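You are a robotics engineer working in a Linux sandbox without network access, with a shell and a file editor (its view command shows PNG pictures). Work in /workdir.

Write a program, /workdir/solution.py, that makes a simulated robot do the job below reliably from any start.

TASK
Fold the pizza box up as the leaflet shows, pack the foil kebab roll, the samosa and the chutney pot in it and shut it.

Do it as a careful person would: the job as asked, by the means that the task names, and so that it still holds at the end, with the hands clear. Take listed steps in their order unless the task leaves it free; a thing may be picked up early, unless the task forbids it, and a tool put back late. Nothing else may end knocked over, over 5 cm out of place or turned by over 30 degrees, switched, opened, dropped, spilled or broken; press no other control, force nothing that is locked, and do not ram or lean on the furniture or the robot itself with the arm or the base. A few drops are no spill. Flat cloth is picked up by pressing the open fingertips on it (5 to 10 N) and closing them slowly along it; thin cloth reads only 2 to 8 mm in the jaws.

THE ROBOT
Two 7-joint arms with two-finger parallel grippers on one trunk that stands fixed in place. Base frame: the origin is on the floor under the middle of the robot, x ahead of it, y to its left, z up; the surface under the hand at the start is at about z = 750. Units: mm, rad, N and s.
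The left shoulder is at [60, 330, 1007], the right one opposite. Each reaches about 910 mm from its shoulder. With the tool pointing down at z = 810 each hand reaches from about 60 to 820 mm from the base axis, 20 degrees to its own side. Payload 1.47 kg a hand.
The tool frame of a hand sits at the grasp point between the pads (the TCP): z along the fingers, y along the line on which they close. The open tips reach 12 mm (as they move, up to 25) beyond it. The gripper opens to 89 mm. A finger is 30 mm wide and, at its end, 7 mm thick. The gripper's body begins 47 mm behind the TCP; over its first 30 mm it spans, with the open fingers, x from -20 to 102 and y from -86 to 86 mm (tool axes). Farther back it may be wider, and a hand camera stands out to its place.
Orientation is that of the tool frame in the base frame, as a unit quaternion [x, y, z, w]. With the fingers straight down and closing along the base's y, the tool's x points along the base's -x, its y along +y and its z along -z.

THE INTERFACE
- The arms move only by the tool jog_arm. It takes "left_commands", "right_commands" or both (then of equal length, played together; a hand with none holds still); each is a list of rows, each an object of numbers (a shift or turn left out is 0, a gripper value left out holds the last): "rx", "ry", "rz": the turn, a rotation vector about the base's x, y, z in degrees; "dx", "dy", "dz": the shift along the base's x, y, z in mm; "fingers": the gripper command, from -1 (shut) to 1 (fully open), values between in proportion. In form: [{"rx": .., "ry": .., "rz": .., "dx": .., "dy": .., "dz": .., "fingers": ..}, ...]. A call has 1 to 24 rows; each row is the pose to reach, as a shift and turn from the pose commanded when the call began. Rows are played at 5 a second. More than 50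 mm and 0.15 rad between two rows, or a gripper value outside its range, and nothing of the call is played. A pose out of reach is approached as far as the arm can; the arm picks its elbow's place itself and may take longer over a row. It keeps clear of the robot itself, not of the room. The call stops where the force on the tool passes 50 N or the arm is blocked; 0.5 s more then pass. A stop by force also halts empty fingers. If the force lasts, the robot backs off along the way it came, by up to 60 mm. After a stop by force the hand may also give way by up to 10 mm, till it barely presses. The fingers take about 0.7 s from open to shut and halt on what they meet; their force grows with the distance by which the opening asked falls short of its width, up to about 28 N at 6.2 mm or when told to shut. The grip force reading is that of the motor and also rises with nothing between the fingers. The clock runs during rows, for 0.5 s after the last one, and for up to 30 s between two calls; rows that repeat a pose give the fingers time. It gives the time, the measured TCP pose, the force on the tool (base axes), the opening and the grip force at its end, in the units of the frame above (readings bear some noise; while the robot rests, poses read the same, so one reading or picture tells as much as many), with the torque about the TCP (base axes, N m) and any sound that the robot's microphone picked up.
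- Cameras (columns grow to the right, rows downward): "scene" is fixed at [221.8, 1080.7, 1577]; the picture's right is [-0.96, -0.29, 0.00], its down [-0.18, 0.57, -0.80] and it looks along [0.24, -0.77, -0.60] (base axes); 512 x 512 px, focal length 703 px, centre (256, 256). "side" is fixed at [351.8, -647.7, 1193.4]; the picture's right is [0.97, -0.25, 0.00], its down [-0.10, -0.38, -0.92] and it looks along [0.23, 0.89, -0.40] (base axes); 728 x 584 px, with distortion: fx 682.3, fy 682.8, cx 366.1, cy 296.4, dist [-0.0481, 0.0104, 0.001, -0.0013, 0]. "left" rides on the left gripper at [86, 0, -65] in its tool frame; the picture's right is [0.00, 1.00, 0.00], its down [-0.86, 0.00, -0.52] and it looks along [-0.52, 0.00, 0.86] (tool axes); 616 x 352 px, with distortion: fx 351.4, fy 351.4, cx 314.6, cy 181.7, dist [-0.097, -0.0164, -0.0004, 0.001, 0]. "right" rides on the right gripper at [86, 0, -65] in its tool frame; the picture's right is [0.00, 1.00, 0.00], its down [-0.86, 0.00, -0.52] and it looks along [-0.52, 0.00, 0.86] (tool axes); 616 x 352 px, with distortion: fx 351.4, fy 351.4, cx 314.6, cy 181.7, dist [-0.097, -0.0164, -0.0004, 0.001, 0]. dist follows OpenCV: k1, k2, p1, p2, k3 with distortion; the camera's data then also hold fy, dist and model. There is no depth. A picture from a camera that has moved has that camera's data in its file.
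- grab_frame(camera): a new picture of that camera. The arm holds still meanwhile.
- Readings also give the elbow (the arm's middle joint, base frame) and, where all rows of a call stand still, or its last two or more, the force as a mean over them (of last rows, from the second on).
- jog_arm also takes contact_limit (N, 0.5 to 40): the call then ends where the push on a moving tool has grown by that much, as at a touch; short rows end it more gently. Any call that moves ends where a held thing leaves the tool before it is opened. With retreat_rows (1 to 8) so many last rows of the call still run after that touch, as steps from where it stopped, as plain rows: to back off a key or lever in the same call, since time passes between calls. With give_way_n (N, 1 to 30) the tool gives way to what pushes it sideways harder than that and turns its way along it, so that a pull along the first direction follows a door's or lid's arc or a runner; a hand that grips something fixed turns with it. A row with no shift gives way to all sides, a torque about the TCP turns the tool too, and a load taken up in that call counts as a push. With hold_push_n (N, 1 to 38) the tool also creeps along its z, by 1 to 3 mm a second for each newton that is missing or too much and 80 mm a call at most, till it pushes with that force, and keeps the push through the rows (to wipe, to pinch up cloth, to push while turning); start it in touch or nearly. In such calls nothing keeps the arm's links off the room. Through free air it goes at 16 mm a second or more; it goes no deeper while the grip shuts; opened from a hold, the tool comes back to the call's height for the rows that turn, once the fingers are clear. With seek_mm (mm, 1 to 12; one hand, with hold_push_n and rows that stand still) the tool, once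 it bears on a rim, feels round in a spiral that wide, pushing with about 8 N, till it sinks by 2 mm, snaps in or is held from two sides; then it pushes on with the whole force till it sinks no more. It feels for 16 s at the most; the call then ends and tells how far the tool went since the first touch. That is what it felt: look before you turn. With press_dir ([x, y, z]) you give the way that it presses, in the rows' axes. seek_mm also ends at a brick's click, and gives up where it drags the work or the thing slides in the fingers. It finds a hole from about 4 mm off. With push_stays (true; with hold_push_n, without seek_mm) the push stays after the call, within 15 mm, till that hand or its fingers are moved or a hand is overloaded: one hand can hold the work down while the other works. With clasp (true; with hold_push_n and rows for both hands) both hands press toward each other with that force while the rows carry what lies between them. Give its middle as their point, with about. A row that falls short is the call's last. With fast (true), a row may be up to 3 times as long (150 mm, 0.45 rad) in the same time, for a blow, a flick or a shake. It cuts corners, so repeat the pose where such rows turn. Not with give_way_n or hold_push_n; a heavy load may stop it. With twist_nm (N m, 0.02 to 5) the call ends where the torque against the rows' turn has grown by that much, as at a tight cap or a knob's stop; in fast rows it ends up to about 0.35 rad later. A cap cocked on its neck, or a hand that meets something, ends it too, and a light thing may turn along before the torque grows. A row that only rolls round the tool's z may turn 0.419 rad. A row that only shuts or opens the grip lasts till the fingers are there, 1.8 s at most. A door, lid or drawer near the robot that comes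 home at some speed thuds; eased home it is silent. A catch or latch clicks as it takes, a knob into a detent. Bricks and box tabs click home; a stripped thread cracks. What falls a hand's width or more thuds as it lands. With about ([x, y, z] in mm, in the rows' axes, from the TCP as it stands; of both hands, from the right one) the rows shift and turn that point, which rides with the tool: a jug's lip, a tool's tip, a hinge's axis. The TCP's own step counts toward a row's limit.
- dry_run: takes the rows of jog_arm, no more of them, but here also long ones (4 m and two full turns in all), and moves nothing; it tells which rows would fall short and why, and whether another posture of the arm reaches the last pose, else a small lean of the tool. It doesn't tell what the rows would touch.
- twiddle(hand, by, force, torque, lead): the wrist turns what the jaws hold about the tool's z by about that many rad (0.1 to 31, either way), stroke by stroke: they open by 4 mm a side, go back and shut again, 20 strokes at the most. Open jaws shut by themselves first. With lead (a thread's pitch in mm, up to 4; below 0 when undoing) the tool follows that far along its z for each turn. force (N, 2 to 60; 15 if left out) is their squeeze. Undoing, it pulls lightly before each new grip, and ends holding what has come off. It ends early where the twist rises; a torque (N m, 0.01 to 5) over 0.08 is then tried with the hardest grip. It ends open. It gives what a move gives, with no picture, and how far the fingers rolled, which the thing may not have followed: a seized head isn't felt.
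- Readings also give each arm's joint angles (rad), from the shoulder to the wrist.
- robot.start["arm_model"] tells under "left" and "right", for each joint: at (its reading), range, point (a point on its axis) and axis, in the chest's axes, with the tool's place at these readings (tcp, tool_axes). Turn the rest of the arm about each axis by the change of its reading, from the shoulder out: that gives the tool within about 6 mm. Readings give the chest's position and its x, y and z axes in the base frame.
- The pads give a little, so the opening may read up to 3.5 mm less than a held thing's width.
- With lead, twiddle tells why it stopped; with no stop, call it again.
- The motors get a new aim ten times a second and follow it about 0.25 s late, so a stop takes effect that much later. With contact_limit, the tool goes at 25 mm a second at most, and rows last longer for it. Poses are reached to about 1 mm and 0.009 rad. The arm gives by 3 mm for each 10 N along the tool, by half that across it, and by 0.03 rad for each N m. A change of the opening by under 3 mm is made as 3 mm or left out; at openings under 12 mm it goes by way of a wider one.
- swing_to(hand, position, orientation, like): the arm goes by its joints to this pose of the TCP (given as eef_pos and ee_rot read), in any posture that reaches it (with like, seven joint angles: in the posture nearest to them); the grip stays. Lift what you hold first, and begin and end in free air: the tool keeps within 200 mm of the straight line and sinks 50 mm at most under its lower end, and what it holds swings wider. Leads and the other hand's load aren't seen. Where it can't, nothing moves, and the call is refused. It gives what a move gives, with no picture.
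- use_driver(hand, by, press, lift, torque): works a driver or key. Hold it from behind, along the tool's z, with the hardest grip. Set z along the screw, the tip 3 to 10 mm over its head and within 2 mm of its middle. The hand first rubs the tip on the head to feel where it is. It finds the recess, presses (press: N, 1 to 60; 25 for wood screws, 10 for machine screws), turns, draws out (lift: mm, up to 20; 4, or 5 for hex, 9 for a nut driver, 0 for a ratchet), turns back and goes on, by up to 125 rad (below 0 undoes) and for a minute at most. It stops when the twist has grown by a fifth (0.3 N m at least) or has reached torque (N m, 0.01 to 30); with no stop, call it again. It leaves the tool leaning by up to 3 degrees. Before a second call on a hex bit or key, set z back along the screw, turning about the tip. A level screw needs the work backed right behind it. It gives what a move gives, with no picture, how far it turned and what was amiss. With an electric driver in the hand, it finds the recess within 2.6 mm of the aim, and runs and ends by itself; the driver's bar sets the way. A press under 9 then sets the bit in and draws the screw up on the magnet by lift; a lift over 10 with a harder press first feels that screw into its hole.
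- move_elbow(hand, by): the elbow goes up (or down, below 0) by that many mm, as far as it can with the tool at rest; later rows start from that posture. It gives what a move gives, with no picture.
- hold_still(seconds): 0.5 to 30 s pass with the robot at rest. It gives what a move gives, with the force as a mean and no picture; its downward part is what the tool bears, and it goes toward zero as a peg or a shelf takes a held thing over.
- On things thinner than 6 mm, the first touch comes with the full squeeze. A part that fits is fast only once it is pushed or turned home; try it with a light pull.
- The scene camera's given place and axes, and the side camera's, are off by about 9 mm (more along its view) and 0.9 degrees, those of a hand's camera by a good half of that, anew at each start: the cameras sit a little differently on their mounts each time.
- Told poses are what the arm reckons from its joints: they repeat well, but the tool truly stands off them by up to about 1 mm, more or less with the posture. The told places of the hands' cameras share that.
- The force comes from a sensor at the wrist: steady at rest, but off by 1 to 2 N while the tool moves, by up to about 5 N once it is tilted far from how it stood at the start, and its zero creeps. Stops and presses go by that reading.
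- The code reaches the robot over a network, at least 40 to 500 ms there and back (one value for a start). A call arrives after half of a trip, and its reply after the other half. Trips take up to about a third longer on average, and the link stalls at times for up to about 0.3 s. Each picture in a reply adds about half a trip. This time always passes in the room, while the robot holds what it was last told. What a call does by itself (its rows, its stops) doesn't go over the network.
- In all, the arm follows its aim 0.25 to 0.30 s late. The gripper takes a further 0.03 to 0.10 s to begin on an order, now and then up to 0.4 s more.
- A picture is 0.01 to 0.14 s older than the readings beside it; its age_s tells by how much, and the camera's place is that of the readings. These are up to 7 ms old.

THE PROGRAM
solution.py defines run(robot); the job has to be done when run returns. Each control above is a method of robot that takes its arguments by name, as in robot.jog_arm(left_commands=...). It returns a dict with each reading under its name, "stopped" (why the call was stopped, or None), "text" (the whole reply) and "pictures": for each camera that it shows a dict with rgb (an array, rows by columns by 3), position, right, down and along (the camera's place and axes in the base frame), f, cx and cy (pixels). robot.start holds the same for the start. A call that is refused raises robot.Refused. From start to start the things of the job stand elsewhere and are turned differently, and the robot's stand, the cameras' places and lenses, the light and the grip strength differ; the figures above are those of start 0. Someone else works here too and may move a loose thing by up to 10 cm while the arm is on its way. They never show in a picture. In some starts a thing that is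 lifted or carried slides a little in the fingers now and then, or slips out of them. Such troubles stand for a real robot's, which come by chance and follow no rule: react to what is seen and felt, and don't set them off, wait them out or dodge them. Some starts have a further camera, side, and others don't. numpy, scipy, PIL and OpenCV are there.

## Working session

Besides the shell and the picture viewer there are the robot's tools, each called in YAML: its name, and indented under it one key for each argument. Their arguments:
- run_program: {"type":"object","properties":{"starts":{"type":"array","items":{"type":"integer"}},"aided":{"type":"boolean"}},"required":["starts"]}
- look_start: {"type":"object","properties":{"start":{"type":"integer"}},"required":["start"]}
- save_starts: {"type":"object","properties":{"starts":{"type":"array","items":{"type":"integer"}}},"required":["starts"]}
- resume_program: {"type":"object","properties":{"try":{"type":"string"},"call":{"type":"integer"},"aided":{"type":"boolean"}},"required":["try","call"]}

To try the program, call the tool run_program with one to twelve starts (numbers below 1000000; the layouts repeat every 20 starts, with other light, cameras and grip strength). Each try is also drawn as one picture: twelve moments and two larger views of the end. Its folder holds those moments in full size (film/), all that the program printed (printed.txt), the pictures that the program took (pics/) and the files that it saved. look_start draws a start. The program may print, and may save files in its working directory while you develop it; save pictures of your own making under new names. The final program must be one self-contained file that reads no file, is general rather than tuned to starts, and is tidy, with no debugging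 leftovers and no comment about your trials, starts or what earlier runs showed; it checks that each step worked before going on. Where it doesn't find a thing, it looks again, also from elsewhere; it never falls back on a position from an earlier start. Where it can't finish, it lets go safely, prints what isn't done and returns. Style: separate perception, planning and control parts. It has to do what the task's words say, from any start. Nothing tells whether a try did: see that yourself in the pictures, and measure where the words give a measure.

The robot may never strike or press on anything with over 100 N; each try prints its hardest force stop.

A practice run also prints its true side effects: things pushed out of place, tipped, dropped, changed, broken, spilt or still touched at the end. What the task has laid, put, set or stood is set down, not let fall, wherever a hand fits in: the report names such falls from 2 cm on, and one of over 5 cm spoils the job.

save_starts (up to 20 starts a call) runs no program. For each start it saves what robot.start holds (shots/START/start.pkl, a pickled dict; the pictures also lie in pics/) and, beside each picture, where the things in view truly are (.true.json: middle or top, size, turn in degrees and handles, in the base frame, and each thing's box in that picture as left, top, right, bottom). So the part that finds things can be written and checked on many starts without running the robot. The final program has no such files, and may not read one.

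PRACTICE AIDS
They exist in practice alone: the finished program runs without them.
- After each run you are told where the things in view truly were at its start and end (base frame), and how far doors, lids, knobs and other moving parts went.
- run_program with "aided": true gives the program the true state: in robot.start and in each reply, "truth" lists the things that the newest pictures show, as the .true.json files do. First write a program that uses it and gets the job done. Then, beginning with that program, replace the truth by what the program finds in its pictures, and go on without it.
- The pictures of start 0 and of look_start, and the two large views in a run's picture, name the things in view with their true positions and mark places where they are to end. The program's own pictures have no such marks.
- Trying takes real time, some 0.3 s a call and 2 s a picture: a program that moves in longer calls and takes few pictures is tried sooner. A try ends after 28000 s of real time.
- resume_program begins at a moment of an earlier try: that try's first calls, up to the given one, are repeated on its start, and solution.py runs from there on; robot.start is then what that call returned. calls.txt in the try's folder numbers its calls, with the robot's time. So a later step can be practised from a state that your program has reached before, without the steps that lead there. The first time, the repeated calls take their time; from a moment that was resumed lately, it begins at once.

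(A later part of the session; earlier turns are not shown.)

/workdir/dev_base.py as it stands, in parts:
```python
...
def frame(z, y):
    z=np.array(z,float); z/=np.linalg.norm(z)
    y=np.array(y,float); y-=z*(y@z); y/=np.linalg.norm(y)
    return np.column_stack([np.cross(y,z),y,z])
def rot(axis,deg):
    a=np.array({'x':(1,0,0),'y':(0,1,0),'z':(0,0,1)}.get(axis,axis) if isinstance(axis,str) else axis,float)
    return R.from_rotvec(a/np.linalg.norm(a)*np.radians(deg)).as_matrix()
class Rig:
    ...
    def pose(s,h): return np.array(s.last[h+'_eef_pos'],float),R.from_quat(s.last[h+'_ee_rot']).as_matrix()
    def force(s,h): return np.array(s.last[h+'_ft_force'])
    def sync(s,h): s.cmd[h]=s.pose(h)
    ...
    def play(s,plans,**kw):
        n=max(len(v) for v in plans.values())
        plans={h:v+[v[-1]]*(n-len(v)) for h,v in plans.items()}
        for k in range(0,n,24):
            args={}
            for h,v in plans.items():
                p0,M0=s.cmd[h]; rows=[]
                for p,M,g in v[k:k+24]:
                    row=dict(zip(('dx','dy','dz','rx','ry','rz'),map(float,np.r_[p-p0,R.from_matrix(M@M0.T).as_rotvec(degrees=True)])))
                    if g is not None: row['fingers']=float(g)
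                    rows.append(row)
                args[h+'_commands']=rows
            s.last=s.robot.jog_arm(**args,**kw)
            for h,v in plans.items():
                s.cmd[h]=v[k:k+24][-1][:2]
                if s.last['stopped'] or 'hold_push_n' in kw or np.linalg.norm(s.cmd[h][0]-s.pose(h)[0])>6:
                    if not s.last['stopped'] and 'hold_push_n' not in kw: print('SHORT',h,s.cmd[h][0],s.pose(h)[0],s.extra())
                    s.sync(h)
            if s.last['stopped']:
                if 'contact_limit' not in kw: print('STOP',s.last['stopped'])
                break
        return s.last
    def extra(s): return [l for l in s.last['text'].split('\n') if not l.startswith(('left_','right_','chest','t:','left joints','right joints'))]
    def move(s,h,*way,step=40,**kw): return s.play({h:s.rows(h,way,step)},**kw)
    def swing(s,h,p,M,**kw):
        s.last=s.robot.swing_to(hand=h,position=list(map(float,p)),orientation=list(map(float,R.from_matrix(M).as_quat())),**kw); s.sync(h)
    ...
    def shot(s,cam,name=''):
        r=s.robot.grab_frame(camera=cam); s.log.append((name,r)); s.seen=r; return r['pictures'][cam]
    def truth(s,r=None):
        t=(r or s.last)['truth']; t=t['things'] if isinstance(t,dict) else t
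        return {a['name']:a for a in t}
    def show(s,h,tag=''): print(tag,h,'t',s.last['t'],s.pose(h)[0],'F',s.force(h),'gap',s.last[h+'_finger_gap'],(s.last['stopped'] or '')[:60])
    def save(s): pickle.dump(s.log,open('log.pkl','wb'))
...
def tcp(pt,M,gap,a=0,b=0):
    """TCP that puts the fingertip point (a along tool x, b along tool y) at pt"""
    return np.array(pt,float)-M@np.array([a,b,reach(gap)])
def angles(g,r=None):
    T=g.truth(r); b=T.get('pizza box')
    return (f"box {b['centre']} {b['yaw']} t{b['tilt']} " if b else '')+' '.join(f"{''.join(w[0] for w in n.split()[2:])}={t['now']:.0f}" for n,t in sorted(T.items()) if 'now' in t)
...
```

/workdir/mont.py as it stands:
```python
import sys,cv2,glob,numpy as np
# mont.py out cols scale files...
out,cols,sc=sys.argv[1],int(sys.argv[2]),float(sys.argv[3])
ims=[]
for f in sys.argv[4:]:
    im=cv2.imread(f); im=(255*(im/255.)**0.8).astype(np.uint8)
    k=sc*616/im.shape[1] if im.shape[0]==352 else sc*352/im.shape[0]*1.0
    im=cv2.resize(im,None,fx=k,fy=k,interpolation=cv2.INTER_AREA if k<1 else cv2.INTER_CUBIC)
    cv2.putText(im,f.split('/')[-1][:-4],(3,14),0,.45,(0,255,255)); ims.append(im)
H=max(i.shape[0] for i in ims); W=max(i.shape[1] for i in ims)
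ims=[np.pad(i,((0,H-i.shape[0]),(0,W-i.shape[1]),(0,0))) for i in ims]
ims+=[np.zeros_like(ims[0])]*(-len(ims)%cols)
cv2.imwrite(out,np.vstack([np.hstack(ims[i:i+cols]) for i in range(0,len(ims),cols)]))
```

resume_program:
  try: "runs/006_start0"
  call: 18
  aided: true

```text
start 0: the program ran to its end; ended at 57 s after 14 calls; force stops 0; side effects: pizza box is still touched; pizza box right side is still touched; picture: runs/008_start0/film.png
truly, at the start (base frame, mm): pizza box middle [503.0, 51.0, 751.0], turned 15.0 degrees; foil kebab roll middle [725.0, 146.0, 764.0], turned -95.0 degrees; pizza box inside top [503.0, 52.0, 753.0], turned 15.0 degrees; samosa middle [682.0, 258.0, 764.0], turned 103.0 degrees; chutney pot middle [718.0, -86.0, 764.0], turned -30.0 degrees; toothpick holder middle [429.0, -161.0, 764.0], turned -46.0 degrees; holder cap middle [405.0, -184.0, 764.0], turned -49.0 degrees; pizza box left front ear middle [421.0, -98.0, 751.0], turned to -0.0 degrees (shut 90.0, open 0.0); pizza box inner wall middle [551.0, -126.0, 751.0], turned to -0.0 degrees (shut 90.0, open 0.0); pizza box wall top middle [543.0, -97.0, 751.0], turned to -0.0 degrees (shut 90.0, open 0.0); pizza box front wall middle [535.0, -68.0, 751.0], turned to -0.0 degrees (shut 90.0, open 0.0); curry plate middle [446.0, -317.0, 764.0], turned -50.0 degrees; peach saucer middle [595.0, -195.0, 761.0], turned -90.0 degrees; jug lid middle [632.0, -402.0, 970.0], turned 28.0 degrees; pizza box left side middle [389.0, 20.0, 751.0], turned to 0.0 degrees (shut 90.0, open 0.0); pizza box left lid wing middle [336.0, 259.0, 751.0], turned to 0.0 degrees (shut 90.0, open 0.0)
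truly, at the end (base frame, mm): pizza box middle [481.0, 97.0, 757.0], turned 9.0 degrees; foil kebab roll middle [725.0, 146.0, 764.0], turned -95.0 degrees; pizza box inside top [480.0, 99.0, 758.0], turned 9.0 degrees; samosa middle [682.0, 258.0, 764.0], turned 103.0 degrees; chutney pot middle [718.0, -86.0, 764.0], turned -30.0 degrees; pizza box back wall middle [461.0, 218.0, 751.0], turned to 3.1 degrees (shut 90.0, open 0.0); pizza box right side middle [597.0, 116.0, 760.0], turned to 6.6 degrees (shut 90.0, open 0.0); pizza box right front ear middle [616.0, -5.0, 766.0], turned to -0.0 degrees (shut 90.0, open 0.0); pizza box right back ear middle [578.0, 236.0, 754.0], turned to 2.5 degrees (shut 90.0, open 0.0); pizza box left back ear middle [345.0, 199.0, 752.0], turned to 2.9 degrees (shut 90.0, open 0.0); pizza box front wall middle [500.0, -25.0, 763.0], turned to -0.0 degrees (shut 90.0, open 0.0); pizza box left side middle [364.0, 78.0, 757.0], turned to 0.4 degrees (shut 90.0, open 0.0); pizza box wall top middle [505.0, -54.0, 765.0], turned to -0.0 degrees (shut 90.0, open 0.0); pizza box lid middle [443.0, 335.0, 752.0], turned to -0.1 degrees (shut 90.0, open 0.0); pizza box inner wall middle [509.0, -83.0, 766.0], turned to -0.0 degrees (shut 90.0, open 0.0); pizza box right lid wing middle [549.0, 355.0, 752.0], turned to 0.0 degrees (shut 90.0, open 0.0)
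truly, parts that move: pizza box left front ear turns from 90 (shut) to 0 (open) degrees: -0 at the start, -0 to -0 on the way, -0 at the end; pizza box inner wall turns from 90 (shut) to 0 (open) degrees: -0 at the start, -0 to -0 on the way, -0 at the end; pizza box wall top turns from 90 (shut) to 0 (open) degrees: -0 at the start, -0 to -0 on the way, -0 at the end; pizza box front wall turns from 90 (shut) to 0 (open) degrees: -0 at the start, -0 to -0 on the way, -0 at the end; pizza box left side turns from 90 (shut) to 0 (open) degrees: 0 at the start, 0 to 0.4 on the way, 0.4 at the end; pizza box left lid wing turns from 90 (shut) to 0 (open) degrees: 0 at the start, 0 to 0.1 on the way, 0.1 at the end; pizza box back wall turns from 90 (shut) to 0 (open) degrees: 0 at the start, 0 to 3.1 on the way, 3.1 at the end; pizza box right side turns from 90 (shut) to 0 (open) degrees: 0.2 at the start, 0.2 to 6.6 on the way, 6.6 at the end
 left t 42.6 [468.7 175.2 769.1] F [-3.6  1.2 13.4] gap 89.1 
[]
[482.  98. 750.] [1.  0.2]
(3, 0.2) right t 43.8 [591.1  70.9 769.6] F [ 0.1  0.4 -0.6] gap 88.8 
     [-4.5  1.5 15.9] box [482.0, 98.0, 751.0] 10.0 
(5, 0.4) right t 44.8 [590.1  70.  769.3] F [ 3.5  1.6 -0.9] gap 88.8 
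     [-4.3  1.2 15.6] box [482.0, 98.0, 751.0] 10.0 
(7, 1.5) right t 45.9 [589.3  69.  770.2] F [ 4.7  0.7 -0.4] gap 88.8 
     [-4.5  0.9 16.4] box [482.0, 98.0, 751.0] 10.0 
(8, 1.5) right t 46.9 [589.1  68.6 770.1] F [ 5.5  0.8 -0.4] gap 88.8 
     [-4.2  0.7 15.6] box [482.0, 98.0, 751.0] 10.0 
(2, 2.7) right t 48.9 [588.5  67.9 771.5] F [ 4.7  0.3 -0.8] gap 88.8 
(4, 3.7) right t 50.4 [588.8  67.9 772.5] F [ 5.1 -0.2 -1.4] gap 88.8 
(7, 5.0) right t 52.1 [588.5  67.9 775.4] F [ 5.1  0.1 -1.9] gap 88.8 
(10, 6.2) right t 53.8 [588.1  67.6 778.8] F [ 5.1 -0.1 -1.7] gap 88.8 
(15, 6.6) right t 55.8 [587.4  66.8 783.2] F [ 5.3 -0.1 -1.8] gap 88.8
```

```bash
cd /workdir
cat > exp.py <<'EOF'
def run(robot):
    g=Rig(robot)
    L0=frame((0,0,-1),(1,0,0)); R0=frame((0,0,-1),(-1,0,0))
    like=[0.8,-0.3,-0.5,1.6,-0.2,1.3,2.0]
    c2=np.array([503,51,750.]); B=rot('z',15)
    g.swing('right',(400,-200,950),R0,like=like)
    ML=B@rot('x',-20)@L0
    p=tcp(c2+B@[0,45,3],ML,88.8,a=15)
    g.swing('left',p+[0,0,100],ML,like=like)
    g.move('left',(p+[0,0,4],ML))
    g.play({'left':[(*g.cmd['left'],None)]*8},hold_push_n=25,push_stays=True,press_dir=[0,0,-1]); g.show('left')
    g.shot('scene')
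    print(angles(g)[:30])
    for sg,name in ((1,'right'),(-1,'left')):
        MR=B@rot('y',4*sg)@rot('x',15)@R0
        def at(x,z): return tcp(c2+B@(sg*x,-55,z),MR,88.8,a=15,b=-44.4*sg)
        g.move('right',(g.cmd['right'][0]*[1,1,0]+[0,0,860],None),(at(152,80),MR),(at(152,10),MR)); g.show('right')
        g.move('right',(at(152,-5),MR),contact_limit=2); g.show('right'); print('z err',g.pose('right')[0]-at(152,0))
        g.move('right',(at(152,0.8),MR),(at(139,0.8),MR),step=2)
        rs=lambda: g.truth().get(f'pizza box {name} side',{}).get('now')
        def rep(tag):
            f=B.T@g.force('right'); q=B.T@(g.pose('right')[0]-at(0,0)); print(tag,'ang',rs(),'tip',q,'F',f,'FL',g.force('left'),angles(g)[:30])
        rep('in')
        for a in (5,10,15,20,30,45,60,75,90):
            r=53-5.5*max(0,1-a/45); t=np.radians(a)
            g.move('right',(at(91.5+r*np.cos(t)+1.5*np.sin(t),min(0.8+(53-min(a/4,10))*np.sin(t),32)),MR),step=2); rep(a)
        g.move('right',(at(150,32),MR),step=15); print('  back',rs())
        g.shot('right'); g.shot('scene')
        for x in (85,75,65,55):
            g.move('right',(at(x,32),MR),step=5); rep(x)
            g.move('right',(at(145,32),MR),step=15); print('  back',rs())
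        g.last=robot.hold_still(seconds=10); print(angles(g))
    g.save()
EOF
cat dev_base.py exp.py > solution.py
```

```text
(no output)
```

run_program:
  starts: [0]
  aided: true

```text
start 0: the program ran to its end; ended at 139 s after 53 calls; force stops 0; side effects: pizza box is still touched; picture: runs/009_start0/film.png
truly, at the start (base frame, mm): pizza box middle [503.0, 51.0, 751.0], turned 15.0 degrees; foil kebab roll middle [725.0, 146.0, 764.0], turned -95.0 degrees; pizza box inside top [503.0, 52.0, 753.0], turned 15.0 degrees; samosa middle [682.0, 258.0, 764.0], turned 103.0 degrees; chutney pot middle [718.0, -86.0, 764.0], turned -30.0 degrees; toothpick holder middle [429.0, -161.0, 764.0], turned -46.0 degrees; holder cap middle [405.0, -184.0, 764.0], turned -49.0 degrees; pizza box left front ear middle [421.0, -98.0, 751.0], turned to -0.0 degrees (shut 90.0, open 0.0); pizza box inner wall middle [551.0, -126.0, 751.0], turned to -0.0 degrees (shut 90.0, open 0.0); pizza box wall top middle [543.0, -97.0, 751.0], turned to -0.0 degrees (shut 90.0, open 0.0); pizza box front wall middle [535.0, -68.0, 751.0], turned to -0.0 degrees (shut 90.0, open 0.0); curry plate middle [446.0, -317.0, 764.0], turned -50.0 degrees; peach saucer middle [595.0, -195.0, 761.0], turned -90.0 degrees; jug lid middle [632.0, -402.0, 970.0], turned 28.0 degrees; pizza box left side middle [389.0, 20.0, 751.0], turned to 0.0 degrees (shut 90.0, open 0.0); pizza box left lid wing middle [336.0, 259.0, 751.0], turned to 0.0 degrees (shut 90.0, open 0.0)
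truly, at the end (base frame, mm): pizza box middle [505.0, 49.0, 751.0], turned 15.0 degrees; foil kebab roll middle [725.0, 146.0, 764.0], turned -95.0 degrees; pizza box inside top [504.0, 51.0, 753.0], turned 15.0 degrees; samosa middle [682.0, 258.0, 764.0], turned 103.0 degrees; chutney pot middle [718.0, -86.0, 764.0], turned -30.0 degrees; pizza box left side middle [391.0, 19.0, 752.0], turned to 0.5 degrees (shut 90.0, open 0.0); pizza box back wall middle [473.0, 169.0, 751.0], turned to 0.1 degrees (shut 90.0, open 0.0); pizza box left front ear middle [422.0, -99.0, 752.0], turned to -0.0 degrees (shut 90.0, open 0.0); pizza box right side middle [619.0, 80.0, 752.0], turned to 0.1 degrees (shut 90.0, open 0.0); pizza box front wall middle [536.0, -70.0, 752.0], turned to -0.0 degrees (shut 90.0, open 0.0); pizza box right back ear middle [588.0, 198.0, 752.0], turned to 0.1 degrees (shut 90.0, open 0.0); toothpick holder middle [429.0, -161.0, 764.0], turned -46.0 degrees; pizza box left back ear middle [360.0, 138.0, 752.0], turned to 0.1 degrees (shut 90.0, open 0.0); pizza box wall top middle [544.0, -99.0, 752.0], turned to -0.0 degrees (shut 90.0, open 0.0); holder cap middle [405.0, -184.0, 764.0], turned -49.0 degrees; pizza box inner wall middle [552.0, -127.0, 752.0], turned to -0.0 degrees (shut 90.0, open 0.0)
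truly, parts that move: pizza box left front ear turns from 90 (shut) to 0 (open) degrees: -0 at the start, -0 to -0 on the way, -0 at the end; pizza box inner wall turns from 90 (shut) to 0 (open) degrees: -0 at the start, -0 to -0 on the way, -0 at the end; pizza box wall top turns from 90 (shut) to 0 (open) degrees: -0 at the start, -0 to -0 on the way, -0 at the end; pizza box front wall turns from 90 (shut) to 0 (open) degrees: -0 at the start, -0 to -0 on the way, -0 at the end; pizza box left side turns from 90 (shut) to 0 (open) degrees: 0 at the start, 0 to 6.5 on the way, 0.5 at the end; pizza box left lid wing turns from 90 (shut) to 0 (open) degrees: 0 at the start, 0 to 0 on the way, 0 at the end; pizza box back wall turns from 90 (shut) to 0 (open) degrees: -0 at the start, -0 to 0.1 on the way, 0.1 at the end; pizza box right side turns from 90 (shut) to 0 (open) degrees: 0 at the start, 0 to 9 on the way, 0.1 at the end
0 ang 0.0 tip [93.8  0.1 32.6] F [ 0.2  0.5 -0.2] FL [-6.   3.  24.7] box [503.0, 50.0, 751.0] 15.0 
  back 0.0
85 ang 0.0 tip [85.3 -0.5 32.1] F [ 0.2  0.5 -0.3] FL [-5.9  2.9 24.9] box [503.0, 50.0, 751.0] 15.0 
  back 0.0
75 ang 0.0 tip [75.5 -0.7 32.3] F [ 0.1 -0.1  0. ] FL [-5.5  2.7 24.1] box [503.0, 50.0, 751.0] 15.0 
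  back 0.0
65 ang 0.0 tip [65.3 -0.3 32.2] F [ 0.1  0.4 -0.3] FL [-5.7  2.8 24.7] box [503.0, 50.0, 751.0] 15.0 
  back 0.0
55 ang 0.0 tip [55.5 -0.4 32.1] F [-0.1  0.1 -0.2] FL [-5.9  2.7 24.8] box [504.0, 49.0, 751.0] 15.0 
  back 0.0
box [504.0, 49.0, 751.0] 15.0 t0 bw=0 fw=-0 iw=-0 lbe=0 lfe=-0 ls=0 l=-0 rbe=0 rfe=-0 rs=0 wt=-0
 right t 81.3 [409.5 -19.3 778.5] F [-0.3  0.6  0. ] gap 88.8 
 right t 83.0 [409.7 -19.7 769.2] F [-0.2  0.1  0.1] gap 88.8 stopped in row 1 (right hand): the force on the tool changed
z err [ 0.5 -0.4  0.6]
in ang 0.0 tip [-143.1    0.3   -0.1] F [-7.6 -1.1  3.4] FL [-5.2  1.7 24. ] box [504.0, 49.0, 751.0] 15.0 
5 ang 2.5 tip [-142.7    0.1    2.6] F [-5.1 -0.3 -1.2] FL [-4.8  1.7 23.9] box [504.0, 50.0, 751.0] 15.0 
10 ang 6.5 tip [-142.3   -0.     7.1] F [-3.2  0.  -1.8] FL [-4.8  1.7 24. ] box [504.0, 50.0, 751.0] 15.0 
15 ang 0.5 tip [-139.3    0.4   13.1] F [0.  0.5 0.3] FL [-5.   1.7 24.3] box [504.0, 50.0, 751.0] 15.0 
20 ang 0.5 tip [-138.8    0.4   16.7] F [ 0.   0.4 -0.3] FL [-4.7  1.6 23.8] box [504.0, 50.0, 751.0] 15.0 
30 ang 0.5 tip [-136.3    0.7   23.7] F [-0.2  0.5 -0.1] FL [-4.6  1.4 23.6] box [504.0, 50.0, 751.0] 15.0 
45 ang 0.5 tip [-130.1    0.3   30.8] F [-0.2  0.4  0. ] FL [-4.3  1.3 23.3] box [504.0, 50.0, 751.0] 15.0 
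60 ang 0.5 tip [-118.7    0.6   31.8] F [ 0.   0.4 -0.4] FL [-4.8  1.5 24. ] box [505.0, 50.0, 751.0] 15.0 
75 ang 0.5 tip [-106.     0.7   32. ] F [0.1 0.2 0.1] FL [-4.7  1.4 24. ] box [505.0, 50.0, 751.0] 15.0 
90 ang 0.5 tip [-92.9   0.   31.9] F [-0.3  0.5 -0.1] FL [-4.6  1.4 24. ] box [505.0, 49.0, 751.0] 15.0 
  back 0.5
85 ang 0.5 tip [-84.5   0.   31.8] F [-0.1  0.4 -0.3] FL [-4.8  1.4 24. ] box [505.0, 49.0, 751.0] 15.0 
  back 0.5
75 ang 0.5 tip [-75.1   0.3  31.5] F [-0.   0.3 -0.4] FL [-5.7  2.1 26. ] box [505.0, 49.0, 751.0] 15.0 
  back 0.5
65 ang 0.5 tip [-64.7   0.4  32.3] F [ 0.2  0.8 -0.2] FL [-6.   2.  26.5] box [505.0, 49.0, 751.0] 15.0 
  back 0.5
55 ang 0.5 tip [-55.    0.7  31.9] F [ 0.   0.5 -0.1] FL [-5.6  1.7 26. ] box [505.0, 49.0, 751.0] 15.0 
  back 0.5
box [505.0, 49.0, 751.0] 15.0 t0 bw=0 fw=-0 iw=-0 lbe=0 lfe=-0 ls=0 rbe=0 rs=0 wt=-0
```

```bash
cd /workdir; head -27 $(ls -d runs/* | tail -1)/printed.txt
```

```text
 left t 15.7 [495.1  85.1 768.5] F [-7.9  4.2 24.3] gap 89.7 
box [503.0, 51.0, 751.0] 15.0 
 right t 20.1 [619.6  36.3 778.7] F [ 0.3  0.2 -0.6] gap 88.8 
 right t 21.7 [618.8  36.6 769.1] F [0.  0.3 0.1] gap 88.8 stopped in row 1 (right hand): the force on the tool changed
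z err [-0.6 -0.4  0.5]
in ang 3.2 tip [143.6  -1.3   3.1] F [ 7.9  0.8 -1. ] FL [-6.2  3.  25. ] box [503.0, 50.0, 751.0] 15.0 
5 ang 6.5 tip [143.3  -1.7   6.4] F [ 6.5  0.6 -1.6] FL [-6.3  3.  25.1] box [503.0, 50.0, 751.0] 15.0 
10 ang 9.0 tip [142.6  -1.7   9.1] F [ 5.5  0.1 -2.4] FL [-6.5  2.9 25.4] box [503.0, 50.0, 751.0] 15.0 
15 ang 0.0 tip [140.2  -0.9  13.3] F [ 0.1 -0.  -0.4] FL [-6.2  3.3 24.9] box [503.0, 50.0, 751.0] 15.0 
20 ang 0.0 tip [139.1  -0.5  17.4] F [ 0.5  0.3 -0.3] FL [-6.2  3.2 25. ] box [503.0, 50.0, 751.0] 15.0 
30 ang 0.0 tip [137.2  -0.1  23.7] F [-0.1  0.1 -0.1] FL [-6.3  3.2 25. ] box [503.0, 50.0, 751.0] 15.0 
45 ang 0.0 tip [130.7  -0.3  31.5] F [ 0.3  0.2 -0.4] FL [-6.3  3.3 25. ] box [503.0, 50.0, 751.0] 15.0 
60 ang 0.0 tip [119.6  -0.1  32.2] F [ 0.4  0.1 -0.3] FL [-6.2  3.3 25.1] box [503.0, 50.0, 751.0] 15.0 
75 ang 0.0 tip [107.1   0.   31.8] F [-0.   0.3 -0.4] FL [-6.2  3.2 24.8] box [503.0, 50.0, 751.0] 15.0 
90 ang 0.0 tip [93.8  0.1 32.6] F [ 0.2  0.5 -0.2] FL [-6.   3.  24.7] box [503.0, 50.0, 751.0] 15.0 
  back 0.0
85 ang 0.0 tip [85.3 -0.5 32.1] F [ 0.2  0.5 -0.3] FL [-5.9  2.9 24.9] box [503.0, 50.0, 751.0] 15.0 
  back 0.0
75 ang 0.0 tip [75.5 -0.7 32.3] F [ 0.1 -0.1  0. ] FL [-5.5  2.7 24.1] box [503.0, 50.0, 751.0] 15.0 
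  back 0.0
65 ang 0.0 tip [65.3 -0.3 32.2] F [ 0.1  0.4 -0.3] FL [-5.7  2.8 24.7] box [503.0, 50.0, 751.0] 15.0 
  back 0.0
55 ang 0.0 tip [55.5 -0.4 32.1] F [-0.1  0.1 -0.2] FL [-5.9  2.7 24.8] box [504.0, 49.0, 751.0] 15.0 
  back 0.0
box [504.0, 49.0, 751.0] 15.0 t0 bw=0 fw=-0 iw=-0 lbe=0 lfe=-0 ls=0 l=-0 rbe=0 rfe=-0 rs=0 wt=-0
 right t 81.3 [409.5 -19.3 778.5] F [-0.3  0.6  0. ] gap 88.8 
 right t 83.0 [409.7 -19.7 769.2] F [-0.2  0.1  0.1] gap 88.8 stopped in row 1 (right hand): the force on the tool changed
```

```bash
cd /workdir; head -8 runs/009_start0/calls.txt; cat > exp.py <<'EOF'
def run(robot):
    g=Rig(robot)
    L0=frame((0,0,-1),(1,0,0)); R0=frame((0,0,-1),(-1,0,0))
    c2=np.array([503,51,750.]); B=rot('z',15)
    g.play({'left':[(*g.cmd['left'],None)]*6},hold_push_n=35,push_stays=True,press_dir=[0,0,-1]); g.show('left')
    g.shot('scene')
    for sg,name in ((1,'right'),(-1,'left')):
        MR=B@rot('y',4*sg)@rot('x',15)@R0
        def at(x,z): return tcp(c2+B@(sg*x,-55,z),MR,88.8,a=15,b=-44.4*sg)
        g.move('right',(g.cmd['right'][0]*[1,1,0]+[0,0,860],None),(at(152,80),MR),(at(152,10),MR),(at(152,0.3),MR))
        g.move('right',(at(134,-1),MR),step=3)
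        rs=lambda: g.truth().get(f'pizza box {name} side',{}).get('now')
        def rep(tag):
            f=B.T@g.force('right')*[sg,1,1]; q=B.T@(g.pose('right')[0]-at(0,0))*[sg,1,1]; t=np.radians(rs())
            print(tag,'ang',rs(),'tip',q,'F',f,'M %.3f'%(.053*(f[0]*np.sin(t)-f[2]*np.cos(t))),angles(g)[:30])
        rep('in')
        for a in (10,20,30,45,60,75,90):
            r=53-11*min(1,(90-a)/45); t=np.radians(a)
            g.move('right',(at(91.5+r*np.cos(t)+1.5*np.sin(t),min(-1+r*np.sin(t),32)),MR),step=3); rep(a)
        g.move('right',(at(150,32),MR),step=15); print('  back',rs())
        for x in (75,65,55):
            g.move('right',(at(x,32),MR),step=5); rep(x)
            g.move('right',(at(145,32),MR),step=15); print('  back',rs())
        g.last=robot.hold_still(seconds=10); print(angles(g))
    g.save()
EOF
cat dev_base.py exp.py > solution.py
```

```text
1 5.7 s swing_to
2 11.8 s swing_to
3 13.2 s jog_arm
4 15.7 s jog_arm
5 16.0 s grab_frame
6 20.1 s jog_arm
7 21.7 s jog_arm
8 24.2 s jog_arm
```

resume_program:
  try: "runs/009_start0"
  call: 3
  aided: true

```text
start 0: the program ran to its end; ended at 116 s after 36 calls; force stops 1, the hardest at 50 N; side effects: pizza box is still touched; picture: runs/010_start0/film.png
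truly, at the start (base frame, mm): pizza box middle [503.0, 51.0, 751.0], turned 15.0 degrees; foil kebab roll middle [725.0, 146.0, 764.0], turned -95.0 degrees; pizza box inside top [503.0, 52.0, 753.0], turned 15.0 degrees; samosa middle [682.0, 258.0, 764.0], turned 103.0 degrees; chutney pot middle [718.0, -86.0, 764.0], turned -30.0 degrees; toothpick holder middle [429.0, -161.0, 764.0], turned -46.0 degrees; holder cap middle [405.0, -184.0, 764.0], turned -49.0 degrees; pizza box left front ear middle [421.0, -98.0, 751.0], turned to -0.0 degrees (shut 90.0, open 0.0); pizza box inner wall middle [551.0, -126.0, 751.0], turned to -0.0 degrees (shut 90.0, open 0.0); pizza box wall top middle [543.0, -97.0, 751.0], turned to -0.0 degrees (shut 90.0, open 0.0); pizza box front wall middle [535.0, -68.0, 751.0], turned to -0.0 degrees (shut 90.0, open 0.0); curry plate middle [446.0, -317.0, 764.0], turned -50.0 degrees; peach saucer middle [595.0, -195.0, 761.0], turned -90.0 degrees; jug lid middle [632.0, -402.0, 970.0], turned 28.0 degrees; pizza box left side middle [389.0, 20.0, 751.0], turned to 0.0 degrees (shut 90.0, open 0.0); pizza box left lid wing middle [336.0, 259.0, 751.0], turned to 0.0 degrees (shut 90.0, open 0.0)
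truly, at the end (base frame, mm): pizza box middle [519.0, 56.0, 751.0], turned 16.0 degrees; foil kebab roll middle [725.0, 146.0, 764.0], turned -95.0 degrees; pizza box inside top [518.0, 57.0, 753.0], turned 16.0 degrees; samosa middle [682.0, 258.0, 764.0], turned 103.0 degrees; chutney pot middle [718.0, -86.0, 764.0], turned -30.0 degrees; pizza box left side middle [408.0, 24.0, 765.0], turned to 30.0 degrees (shut 90.0, open 0.0); pizza box left front ear middle [443.0, -94.0, 765.0], turned to 0.0 degrees (shut 90.0, open 0.0); pizza box back wall middle [484.0, 174.0, 752.0], turned to 0.1 degrees (shut 90.0, open 0.0); pizza box right side middle [631.0, 88.0, 758.0], turned to 14.3 degrees (shut 90.0, open 0.0); pizza box left back ear middle [375.0, 142.0, 765.0], turned to 0.1 degrees (shut 90.0, open 0.0); toothpick holder middle [429.0, -161.0, 764.0], turned -46.0 degrees; pizza box right back ear middle [597.0, 206.0, 758.0], turned to 0.0 degrees (shut 90.0, open 0.0); pizza box front wall middle [553.0, -63.0, 752.0], turned to 0.1 degrees (shut 90.0, open 0.0); pizza box wall top middle [561.0, -91.0, 752.0], turned to -0.0 degrees (shut 90.0, open 0.0); holder cap middle [405.0, -184.0, 764.0], turned -49.0 degrees; pizza box inner wall middle [569.0, -120.0, 752.0], turned to -0.0 degrees (shut 90.0, open 0.0)
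truly, parts that move: pizza box left front ear turns from 90 (shut) to 0 (open) degrees: -0 at the start, -0 to -0 on the way, 0 at the end; pizza box inner wall turns from 90 (shut) to 0 (open) degrees: -0 at the start, -0 to -0 on the way, -0 at the end; pizza box wall top turns from 90 (shut) to 0 (open) degrees: -0 at the start, -0 to -0 on the way, -0 at the end; pizza box front wall turns from 90 (shut) to 0 (open) degrees: -0 at the start, -0 to 0.2 on the way, 0.1 at the end; pizza box left side turns from 90 (shut) to 0 (open) degrees: 0 at the start, 0 to 45.4 on the way, 30 at the end; pizza box left lid wing turns from 90 (shut) to 0 (open) degrees: 0 at the start, 0 to 0 on the way, 0 at the end; pizza box back wall turns from 90 (shut) to 0 (open) degrees: -0 at the start, -0 to 0.2 on the way, 0.1 at the end; pizza box right side turns from 90 (shut) to 0 (open) degrees: 0 at the start, 0 to 27.2 on the way, 14.3 at the end
ight [596.8  31.  788.6] [601.7  26.6 792.3] []
30 ang 27.2 tip [132.2  -5.5  23.7] F [ 26.1 -14.9   7.7] M 0.270 box [500.0, 47.0, 751.0] 13.0 
STOP stopped in row 5 (right hand): the arm was blocked; the commanded pose is now the measured one
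45 ang 14.3 tip [123.9  -2.1  32.5] F [ 0.  -0.2 -0.8] M 0.042 box [500.0, 48.0, 751.0] 13.0 
60 ang 14.3 tip [116.6   0.1  33.5] F [0.  0.1 0.1] M -0.005 box [500.0, 48.0, 751.0] 13.0 
75 ang 14.3 tip [107.3   0.3  33. ] F [ 0.1  0.2 -0.6] M 0.031 box [500.0, 48.0, 751.0] 13.0 
90 ang 14.3 tip [94.4  0.4 33.1] F [ 0.1 -0.  -0.4] M 0.022 box [500.0, 48.0, 751.0] 13.0 
  back 14.3
75 ang 14.3 tip [76.3 -0.1 33.1] F [ 0.4  0.2 -0.2] M 0.015 box [500.0, 48.0, 751.0] 13.0 
  back 14.3
65 ang 14.3 tip [66.6 -0.2 33. ] F [ 0.   0.  -0.2] M 0.010 box [501.0, 48.0, 751.0] 13.0 
  back 14.3
55 ang 14.3 tip [56.1  0.  33.1] F [-0.1  0.3 -0.3] M 0.014 box [501.0, 48.0, 751.0] 13.0 
  back 14.3
box [501.0, 48.0, 751.0] 13.0 t0 bw=0 fw=-0 iw=-0 lbe=0 lfe=-0 ls=0 l=-0 rbe=0 rfe=-0 rs=14 wt=-0
SHORT right [426.6 -14.7 767.6] [420.8 -17.6 767.3] ['stops so far: 1']
in ang 0.0 tip [140.4  -1.3  -1.3] F [14.1 -4.8  6. ] M -0.318 box [506.0, 50.0, 751.0] 14.0 
10 ang 1.9 tip [135.   -1.8   2. ] F [14.9 -7.   0. ] M 0.026 box [511.0, 52.0, 751.0] 15.0 
20 ang 9.4 tip [133.1  -2.    9.1] F [14.5 -7.1 -0.4] M 0.147 box [512.0, 52.0, 751.0] 15.0 
30 ang 16.5 tip [130.7  -2.1  15.2] F [15.4 -7.3 -1. ] M 0.283 box [513.0, 53.0, 751.0] 15.0 
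45 ang 29.0 tip [124.3  -1.9  25.8] F [17.8 -7.8  4.1] M 0.268 box [514.0, 53.0, 751.0] 15.0 
60 ang 37.1 tip [118.9  -1.9  31.3] F [20.9 -8.7  9.6] M 0.261 box [515.0, 54.0, 751.0] 16.0 
SHORT right [453.9  -7.3 800.6] [450.  -10.  805.1] ['stops so far: 1']
75 ang 45.4 tip [110.2  -1.6  36.5] F [ 27.  -10.8  20.5] M 0.256 box [518.0, 56.0, 751.0] 16.0 
STOP stopped in row 4 (right hand): the force on the tool passed its limit at 50 N (the readings are from after the stop); the commanded pose is now the measured one
90 ang 30.0 tip [99.5 -2.  41.9] F [-0.6  0.6 -0.3] M -0.001 box [518.0, 56.0, 751.0] 16.0 
  back 30.0
75 ang 30.0 tip [76.2  0.2 32.9] F [ 0.   0.7 -0.1] M 0.005 box [518.0, 56.0, 751.0] 16.0 
  back 30.0
65 ang 30.0 tip [66.4  0.1 33. ] F [-0.1  0.3  0.1] M -0.007 box [518.0, 56.0, 751.0] 16.0 
  back 30.0
55 ang 30.0 tip [56.2  0.1 32.9] F [0.1 0.3 0. ] M 0.003 box [518.0, 56.0, 751.0] 16.0 
  back 30.0
box [519.0, 56.0, 751.0] 16.0 t0 bw=0 fw=0 iw=-0 lbe=0 lfe=0 ls=30 rbe=0 rs=14 wt=-0
```

```bash
cd /workdir
cat >> dev_base.py <<'EOF'
def blade(out,lean=0,side=0):
    """closed tool pointing down, camera toward horizontal direction out; top leaning toward out by lean, and toward z x out by side"""
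    o=np.array(out,float); o/=np.linalg.norm(o); t=np.cross([0,0,1],o)
    M=np.column_stack([o,np.cross([0,0,-1],o),[0,0,-1]])
    return rot(o,-side)@rot(t,lean)@M
def hold(g,h,f,d=(0,0,-1),n=8):
    g.play({h:[(*g.cmd[h],None)]*n},hold_push_n=f,push_stays=True,press_dir=list(map(float,d)))
def release(g,h,d=(0,0,20)):
    g.move(h,(g.cmd[h][0]+np.array(d,float),None)); g.sync(h)
def goto(g,h,p,M,like=None):
    kw={} if like is None else {'like':like}
    g.swing(h,p,M,**kw)
EOF
sed -i "s/if not s.last\['stopped'\] and 'hold_push_n' not in kw: print('SHORT'/if not s.last['stopped'] and 'hold_push_n' not in kw and np.linalg.norm(s.force(h))<4: print('SHORT'/" dev_base.py
cat > exp.py <<'EOF'
def run(robot):
    g=Rig(robot)
    like=[0.8,-0.3,-0.5,1.6,-0.2,1.3,2.0]
    c2=np.array([503,51,750.]); B=rot('z',15)
    g.play({'left':[(*g.cmd['left'],-1)],'right':[(*g.cmd['right'],-1)]})
    ML=B@blade((0,1,0),25)
    g.shot('scene')
    first=True
    for sg,name in ((-1,'left'),(1,'right')):
        MR=B@blade((sg,0,0))
        def at(x,z): return tcp(c2+B@(sg*x,-25,z),MR,0,a=-15)
        p=tcp(c2+B@[-15*sg,5,3],ML,0,a=15)
        if first: g.move('right',((437,-250,950),None)); g.swing('left',p+[0,0,100],ML,like=like)
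        else:
            release(g,'left'); g.move('right',(at(150,150)*[0,0,1]+[450,-200,0],None))
        first=False
        g.move('left',(p+[0,0,10],ML),(p+[0,0,3],ML)); hold(g,'left',32); g.show('left')
        g.swing('right',at(150,110),MR); print(g.last['right_joint angles'])
        g.move('right',(at(150,10),MR)); g.move('right',(at(150,-4),MR),contact_limit=2); g.show('right'); print('z err',g.pose('right')[0]-at(150,0))
        g.shot('right')
        rs=lambda: g.truth().get(f'pizza box {name} side',{}).get('now')
        def rep(tag):
            f=B.T@g.force('right')*[sg,1,1]; q=B.T@(g.pose('right')[0]-at(0,0))*[sg,1,1]; t=np.radians(rs())
            print(tag,'ang',rs(),'tip',q,'F',f,'M %.3f'%(.053*(f[0]*np.sin(t)-f[2]*np.cos(t))),angles(g)[:30],g.last['t'])
        p0=g.cmd['right'][0]; ex=B[:,0]*sg
        rows=[(p0,MR,None)]*7+[(p0-ex*53*(1-np.cos(t))+[0,0,53*np.sin(t)],MR,None) for t in np.radians([5,10,16,22,28,34,34])]
        g.play({'right':rows},hold_push_n=13,press_dir=list(-ex)); rep('prise'); print(g.extra())
        release(g,'right',ex*22); rep('rel')
        g.move('right',(at(152,20),MR),(at(152,4),MR),(at(142,4),MR)); rep('seat')
        for a in (30,45,60,75,90):
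            t=np.radians(a); r=53-3*max(0,(60-a)/30)
            g.move('right',(at(91.5+r*np.cos(t)+1.5*np.sin(t),min(r*np.sin(t)-14,40)),MR),step=4); rep(a)
        g.move('right',(at(130,40),MR),step=15); print('  back',rs())
        for x in (85,78,72):
            g.move('right',(at(x,40),MR),step=5); rep(x)
            g.move('right',(at(120,40),MR),step=15); print('  back',rs())
        g.last=robot.hold_still(seconds=10); print(angles(g))
        g.move('right',(at(120,120),MR))
    g.save()
EOF
cat dev_base.py exp.py > solution.py
```

```text
(no output)
```

run_program:
  starts: [0]
  aided: true

```text
start 0: the program crashed; ended at 68 s after 32 calls; force stops 0; side effects: pizza box is still touched; picture: runs/011_start0/film.png
truly, at the start (base frame, mm): pizza box middle [503.0, 51.0, 751.0], turned 15.0 degrees; foil kebab roll middle [725.0, 146.0, 764.0], turned -95.0 degrees; pizza box inside top [503.0, 52.0, 753.0], turned 15.0 degrees; samosa middle [682.0, 258.0, 764.0], turned 103.0 degrees; chutney pot middle [718.0, -86.0, 764.0], turned -30.0 degrees; toothpick holder middle [429.0, -161.0, 764.0], turned -46.0 degrees; holder cap middle [405.0, -184.0, 764.0], turned -49.0 degrees; pizza box left front ear middle [421.0, -98.0, 751.0], turned to -0.0 degrees (shut 90.0, open 0.0); pizza box inner wall middle [551.0, -126.0, 751.0], turned to -0.0 degrees (shut 90.0, open 0.0); pizza box wall top middle [543.0, -97.0, 751.0], turned to -0.0 degrees (shut 90.0, open 0.0); pizza box front wall middle [535.0, -68.0, 751.0], turned to -0.0 degrees (shut 90.0, open 0.0); curry plate middle [446.0, -317.0, 764.0], turned -50.0 degrees; peach saucer middle [595.0, -195.0, 761.0], turned -90.0 degrees; jug lid middle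 [632.0, -402.0, 970.0], turned 28.0 degrees; pizza box left side middle [389.0, 20.0, 751.0], turned to 0.0 degrees (shut 90.0, open 0.0); pizza box left lid wing middle [336.0, 259.0, 751.0], turned to 0.0 degrees (shut 90.0, open 0.0)
truly, at the end (base frame, mm): pizza box middle [508.0, 50.0, 751.0], turned 15.0 degrees; foil kebab roll middle [725.0, 146.0, 764.0], turned -95.0 degrees; pizza box inside top [508.0, 52.0, 753.0], turned 15.0 degrees; samosa middle [682.0, 258.0, 764.0], turned 103.0 degrees; chutney pot middle [718.0, -86.0, 764.0], turned -30.0 degrees; pizza box left side middle [394.0, 19.0, 752.0], turned to 0.1 degrees (shut 90.0, open 0.0); pizza box back wall middle [476.0, 169.0, 751.0], turned to 0.0 degrees (shut 90.0, open 0.0); pizza box front wall middle [541.0, -69.0, 752.0], turned to 0.0 degrees (shut 90.0, open 0.0); pizza box right side middle [623.0, 81.0, 752.0], turned to 0.1 degrees (shut 90.0, open 0.0); pizza box left back ear middle [362.0, 138.0, 752.0], turned to 0.1 degrees (shut 90.0, open 0.0); pizza box wall top middle [549.0, -98.0, 752.0], turned to 0.0 degrees (shut 90.0, open 0.0); pizza box left front ear middle [427.0, -99.0, 752.0], turned to 0.0 degrees (shut 90.0, open 0.0); toothpick holder middle [429.0, -161.0, 764.0], turned -46.0 degrees; holder cap middle [405.0, -184.0, 764.0], turned -49.0 degrees; pizza box right back ear middle [590.0, 199.0, 752.0], turned to 0.1 degrees (shut 90.0, open 0.0); pizza box right front ear middle [654.0, -37.0, 752.0], turned to 0.0 degrees (shut 90.0, open 0.0)
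truly, parts that move: pizza box left front ear turns from 90 (shut) to 0 (open) degrees: -0 at the start, -0 to -0 on the way, 0 at the end; pizza box inner wall turns from 90 (shut) to 0 (open) degrees: -0 at the start, -0 to -0 on the way, -0 at the end; pizza box wall top turns from 90 (shut) to 0 (open) degrees: -0 at the start, -0 to -0 on the way, 0 at the end; pizza box front wall turns from 90 (shut) to 0 (open) degrees: -0 at the start, -0 to -0 on the way, 0 at the end; pizza box left side turns from 90 (shut) to 0 (open) degrees: 0 at the start, 0 to 0.1 on the way, 0.1 at the end; pizza box left lid wing turns from 90 (shut) to 0 (open) degrees: 0 at the start, 0 to 0 on the way, 0 at the end; pizza box right side turns from 90 (shut) to 0 (open) degrees: 0 at the start, 0 to 0.1 on the way, 0.1 at the end; pizza box back wall turns from 90 (shut) to 0 (open) degrees: -0 at the start, -0 to -0 on the way, 0 at the end
  56.4 780.8] F [-13.3   6.6  32. ] gap 0.0 
[1.679, -0.04, -0.85, 2.325, -0.037, 0.846, -2.553]
 right t 19.0 [349.9 -15.7 774.6] F [-0.9 -1.   2.7] gap 0.0 stopped in row 1 (right hand): the force on the tool changed
z err [-0.2  0.2  0.5]
prise ang 0.1 tip [116.4  -0.5  29.9] F [-0.4 -0.   0.3] M -0.016 box [510.0, 50.0, 751.0] 15.0  23.1
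[]
rel ang 0.1 tip [139.2  -0.2  30. ] F [-0.   0.  -0.1] M 0.005 box [510.0, 50.0, 751.0] 15.0  24.2
seat ang 0.1 tip [141.9   0.1   3.5] F [0.1 0.1 0.1] M -0.005 box [510.0, 50.0, 751.0] 15.0  25.7
30 ang 0.1 tip [135.1  -0.4  10.9] F [-0.4 -0.2  0. ] M -0.000 box [510.0, 50.0, 751.0] 15.0  27.2
45 ang 0.1 tip [128.9  -0.3  21.9] F [ 0.2 -0.   0.1] M -0.005 box [510.0, 50.0, 751.0] 15.0  28.8
60 ang 0.1 tip [119.6  -0.   31.6] F [ 0.1  0.  -0.1] M 0.005 box [510.0, 50.0, 751.0] 15.0  30.5
75 ang 0.1 tip [106.6   0.2  37.2] F [-0.3 -0.1  0.1] M -0.005 box [510.0, 50.0, 751.0] 15.0  32.2
90 ang 0.1 tip [92.6 -0.1 38.2] F [0.2 0.1 0.3] M -0.016 box [510.0, 50.0, 751.0] 15.0  33.9
  back 0.1
85 ang 0.1 tip [83.9 -0.4 39.8] F [ 0.2  0.4 -0.3] M 0.016 box [510.0, 50.0, 751.0] 15.0  38.8
  back 0.1
78 ang 0.1 tip [77.1  0.5 40.2] F [-0.1  0.2 -0.1] M 0.005 box [510.0, 50.0, 751.0] 15.0  42.9
  back 0.1
72 ang 0.1 tip [70.4 -0.5 40.2] F [0.1 0.1 0.1] M -0.005 box [510.0, 50.0, 751.0] 15.0  47.3
  back 0.1
box [510.0, 50.0, 751.0] 15.0 t0 bw=0 fw=0 lbe=0 lfe=0 ls=0 rbe=0 rfe=0 rs=0 wt=-0
SHORT left [516.5  56.4 800.8] [516.6  56.8 781.5] []
 left t 67.9 [488.7  47.9 780.9] F [-12.7   6.5  32.3] gap 0.0 
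Traceback (most recent call last):
  File "solution.py", line 108, in run
    g.swing('right',at(150,110),MR); print(g.last['right_joint angles'])
    ~~~~~~~^^^^^^^^^^^^^^^^^^^^^^^^
  File "solution.py", line 52, in swing
    s.last=s.robot.swing_to(hand=h,position=list(map(float,p)),orientation=list(map(float,R.from_matrix(M).as_quat())),**kw); s.sync(h)
           ~~~~~~~~~~~~~~~~^^^^^^^^^^^^^^^^^^^^^^^^^^^^^^^^^^^^^^^^^^^^^^^^^^^^^^^^^^^^^^^^^^^^^^^^^^^^^^^^^^^^^^^^^^^^^^^^^
Refused: it found no way there; nothing moved
```

```bash
cd /workdir; head -22 $(ls -d runs/* | tail -1)/printed.txt
```

```text
 left t 14.0 [516.5  56.4 780.8] F [-13.3   6.6  32. ] gap 0.0 
[1.679, -0.04, -0.85, 2.325, -0.037, 0.846, -2.553]
 right t 19.0 [349.9 -15.7 774.6] F [-0.9 -1.   2.7] gap 0.0 stopped in row 1 (right hand): the force on the tool changed
z err [-0.2  0.2  0.5]
prise ang 0.1 tip [116.4  -0.5  29.9] F [-0.4 -0.   0.3] M -0.016 box [510.0, 50.0, 751.0] 15.0  23.1
[]
rel ang 0.1 tip [139.2  -0.2  30. ] F [-0.   0.  -0.1] M 0.005 box [510.0, 50.0, 751.0] 15.0  24.2
seat ang 0.1 tip [141.9   0.1   3.5] F [0.1 0.1 0.1] M -0.005 box [510.0, 50.0, 751.0] 15.0  25.7
30 ang 0.1 tip [135.1  -0.4  10.9] F [-0.4 -0.2  0. ] M -0.000 box [510.0, 50.0, 751.0] 15.0  27.2
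45 ang 0.1 tip [128.9  -0.3  21.9] F [ 0.2 -0.   0.1] M -0.005 box [510.0, 50.0, 751.0] 15.0  28.8
60 ang 0.1 tip [119.6  -0.   31.6] F [ 0.1  0.  -0.1] M 0.005 box [510.0, 50.0, 751.0] 15.0  30.5
75 ang 0.1 tip [106.6   0.2  37.2] F [-0.3 -0.1  0.1] M -0.005 box [510.0, 50.0, 751.0] 15.0  32.2
90 ang 0.1 tip [92.6 -0.1 38.2] F [0.2 0.1 0.3] M -0.016 box [510.0, 50.0, 751.0] 15.0  33.9
  back 0.1
85 ang 0.1 tip [83.9 -0.4 39.8] F [ 0.2  0.4 -0.3] M 0.016 box [510.0, 50.0, 751.0] 15.0  38.8
  back 0.1
78 ang 0.1 tip [77.1  0.5 40.2] F [-0.1  0.2 -0.1] M 0.005 box [510.0, 50.0, 751.0] 15.0  42.9
  back 0.1
72 ang 0.1 tip [70.4 -0.5 40.2] F [0.1 0.1 0.1] M -0.005 box [510.0, 50.0, 751.0] 15.0  47.3
  back 0.1
box [510.0, 50.0, 751.0] 15.0 t0 bw=0 fw=0 lbe=0 lfe=0 ls=0 rbe=0 rfe=0 rs=0 wt=-0
SHORT left [516.5  56.4 800.8] [516.6  56.8 781.5] []
```

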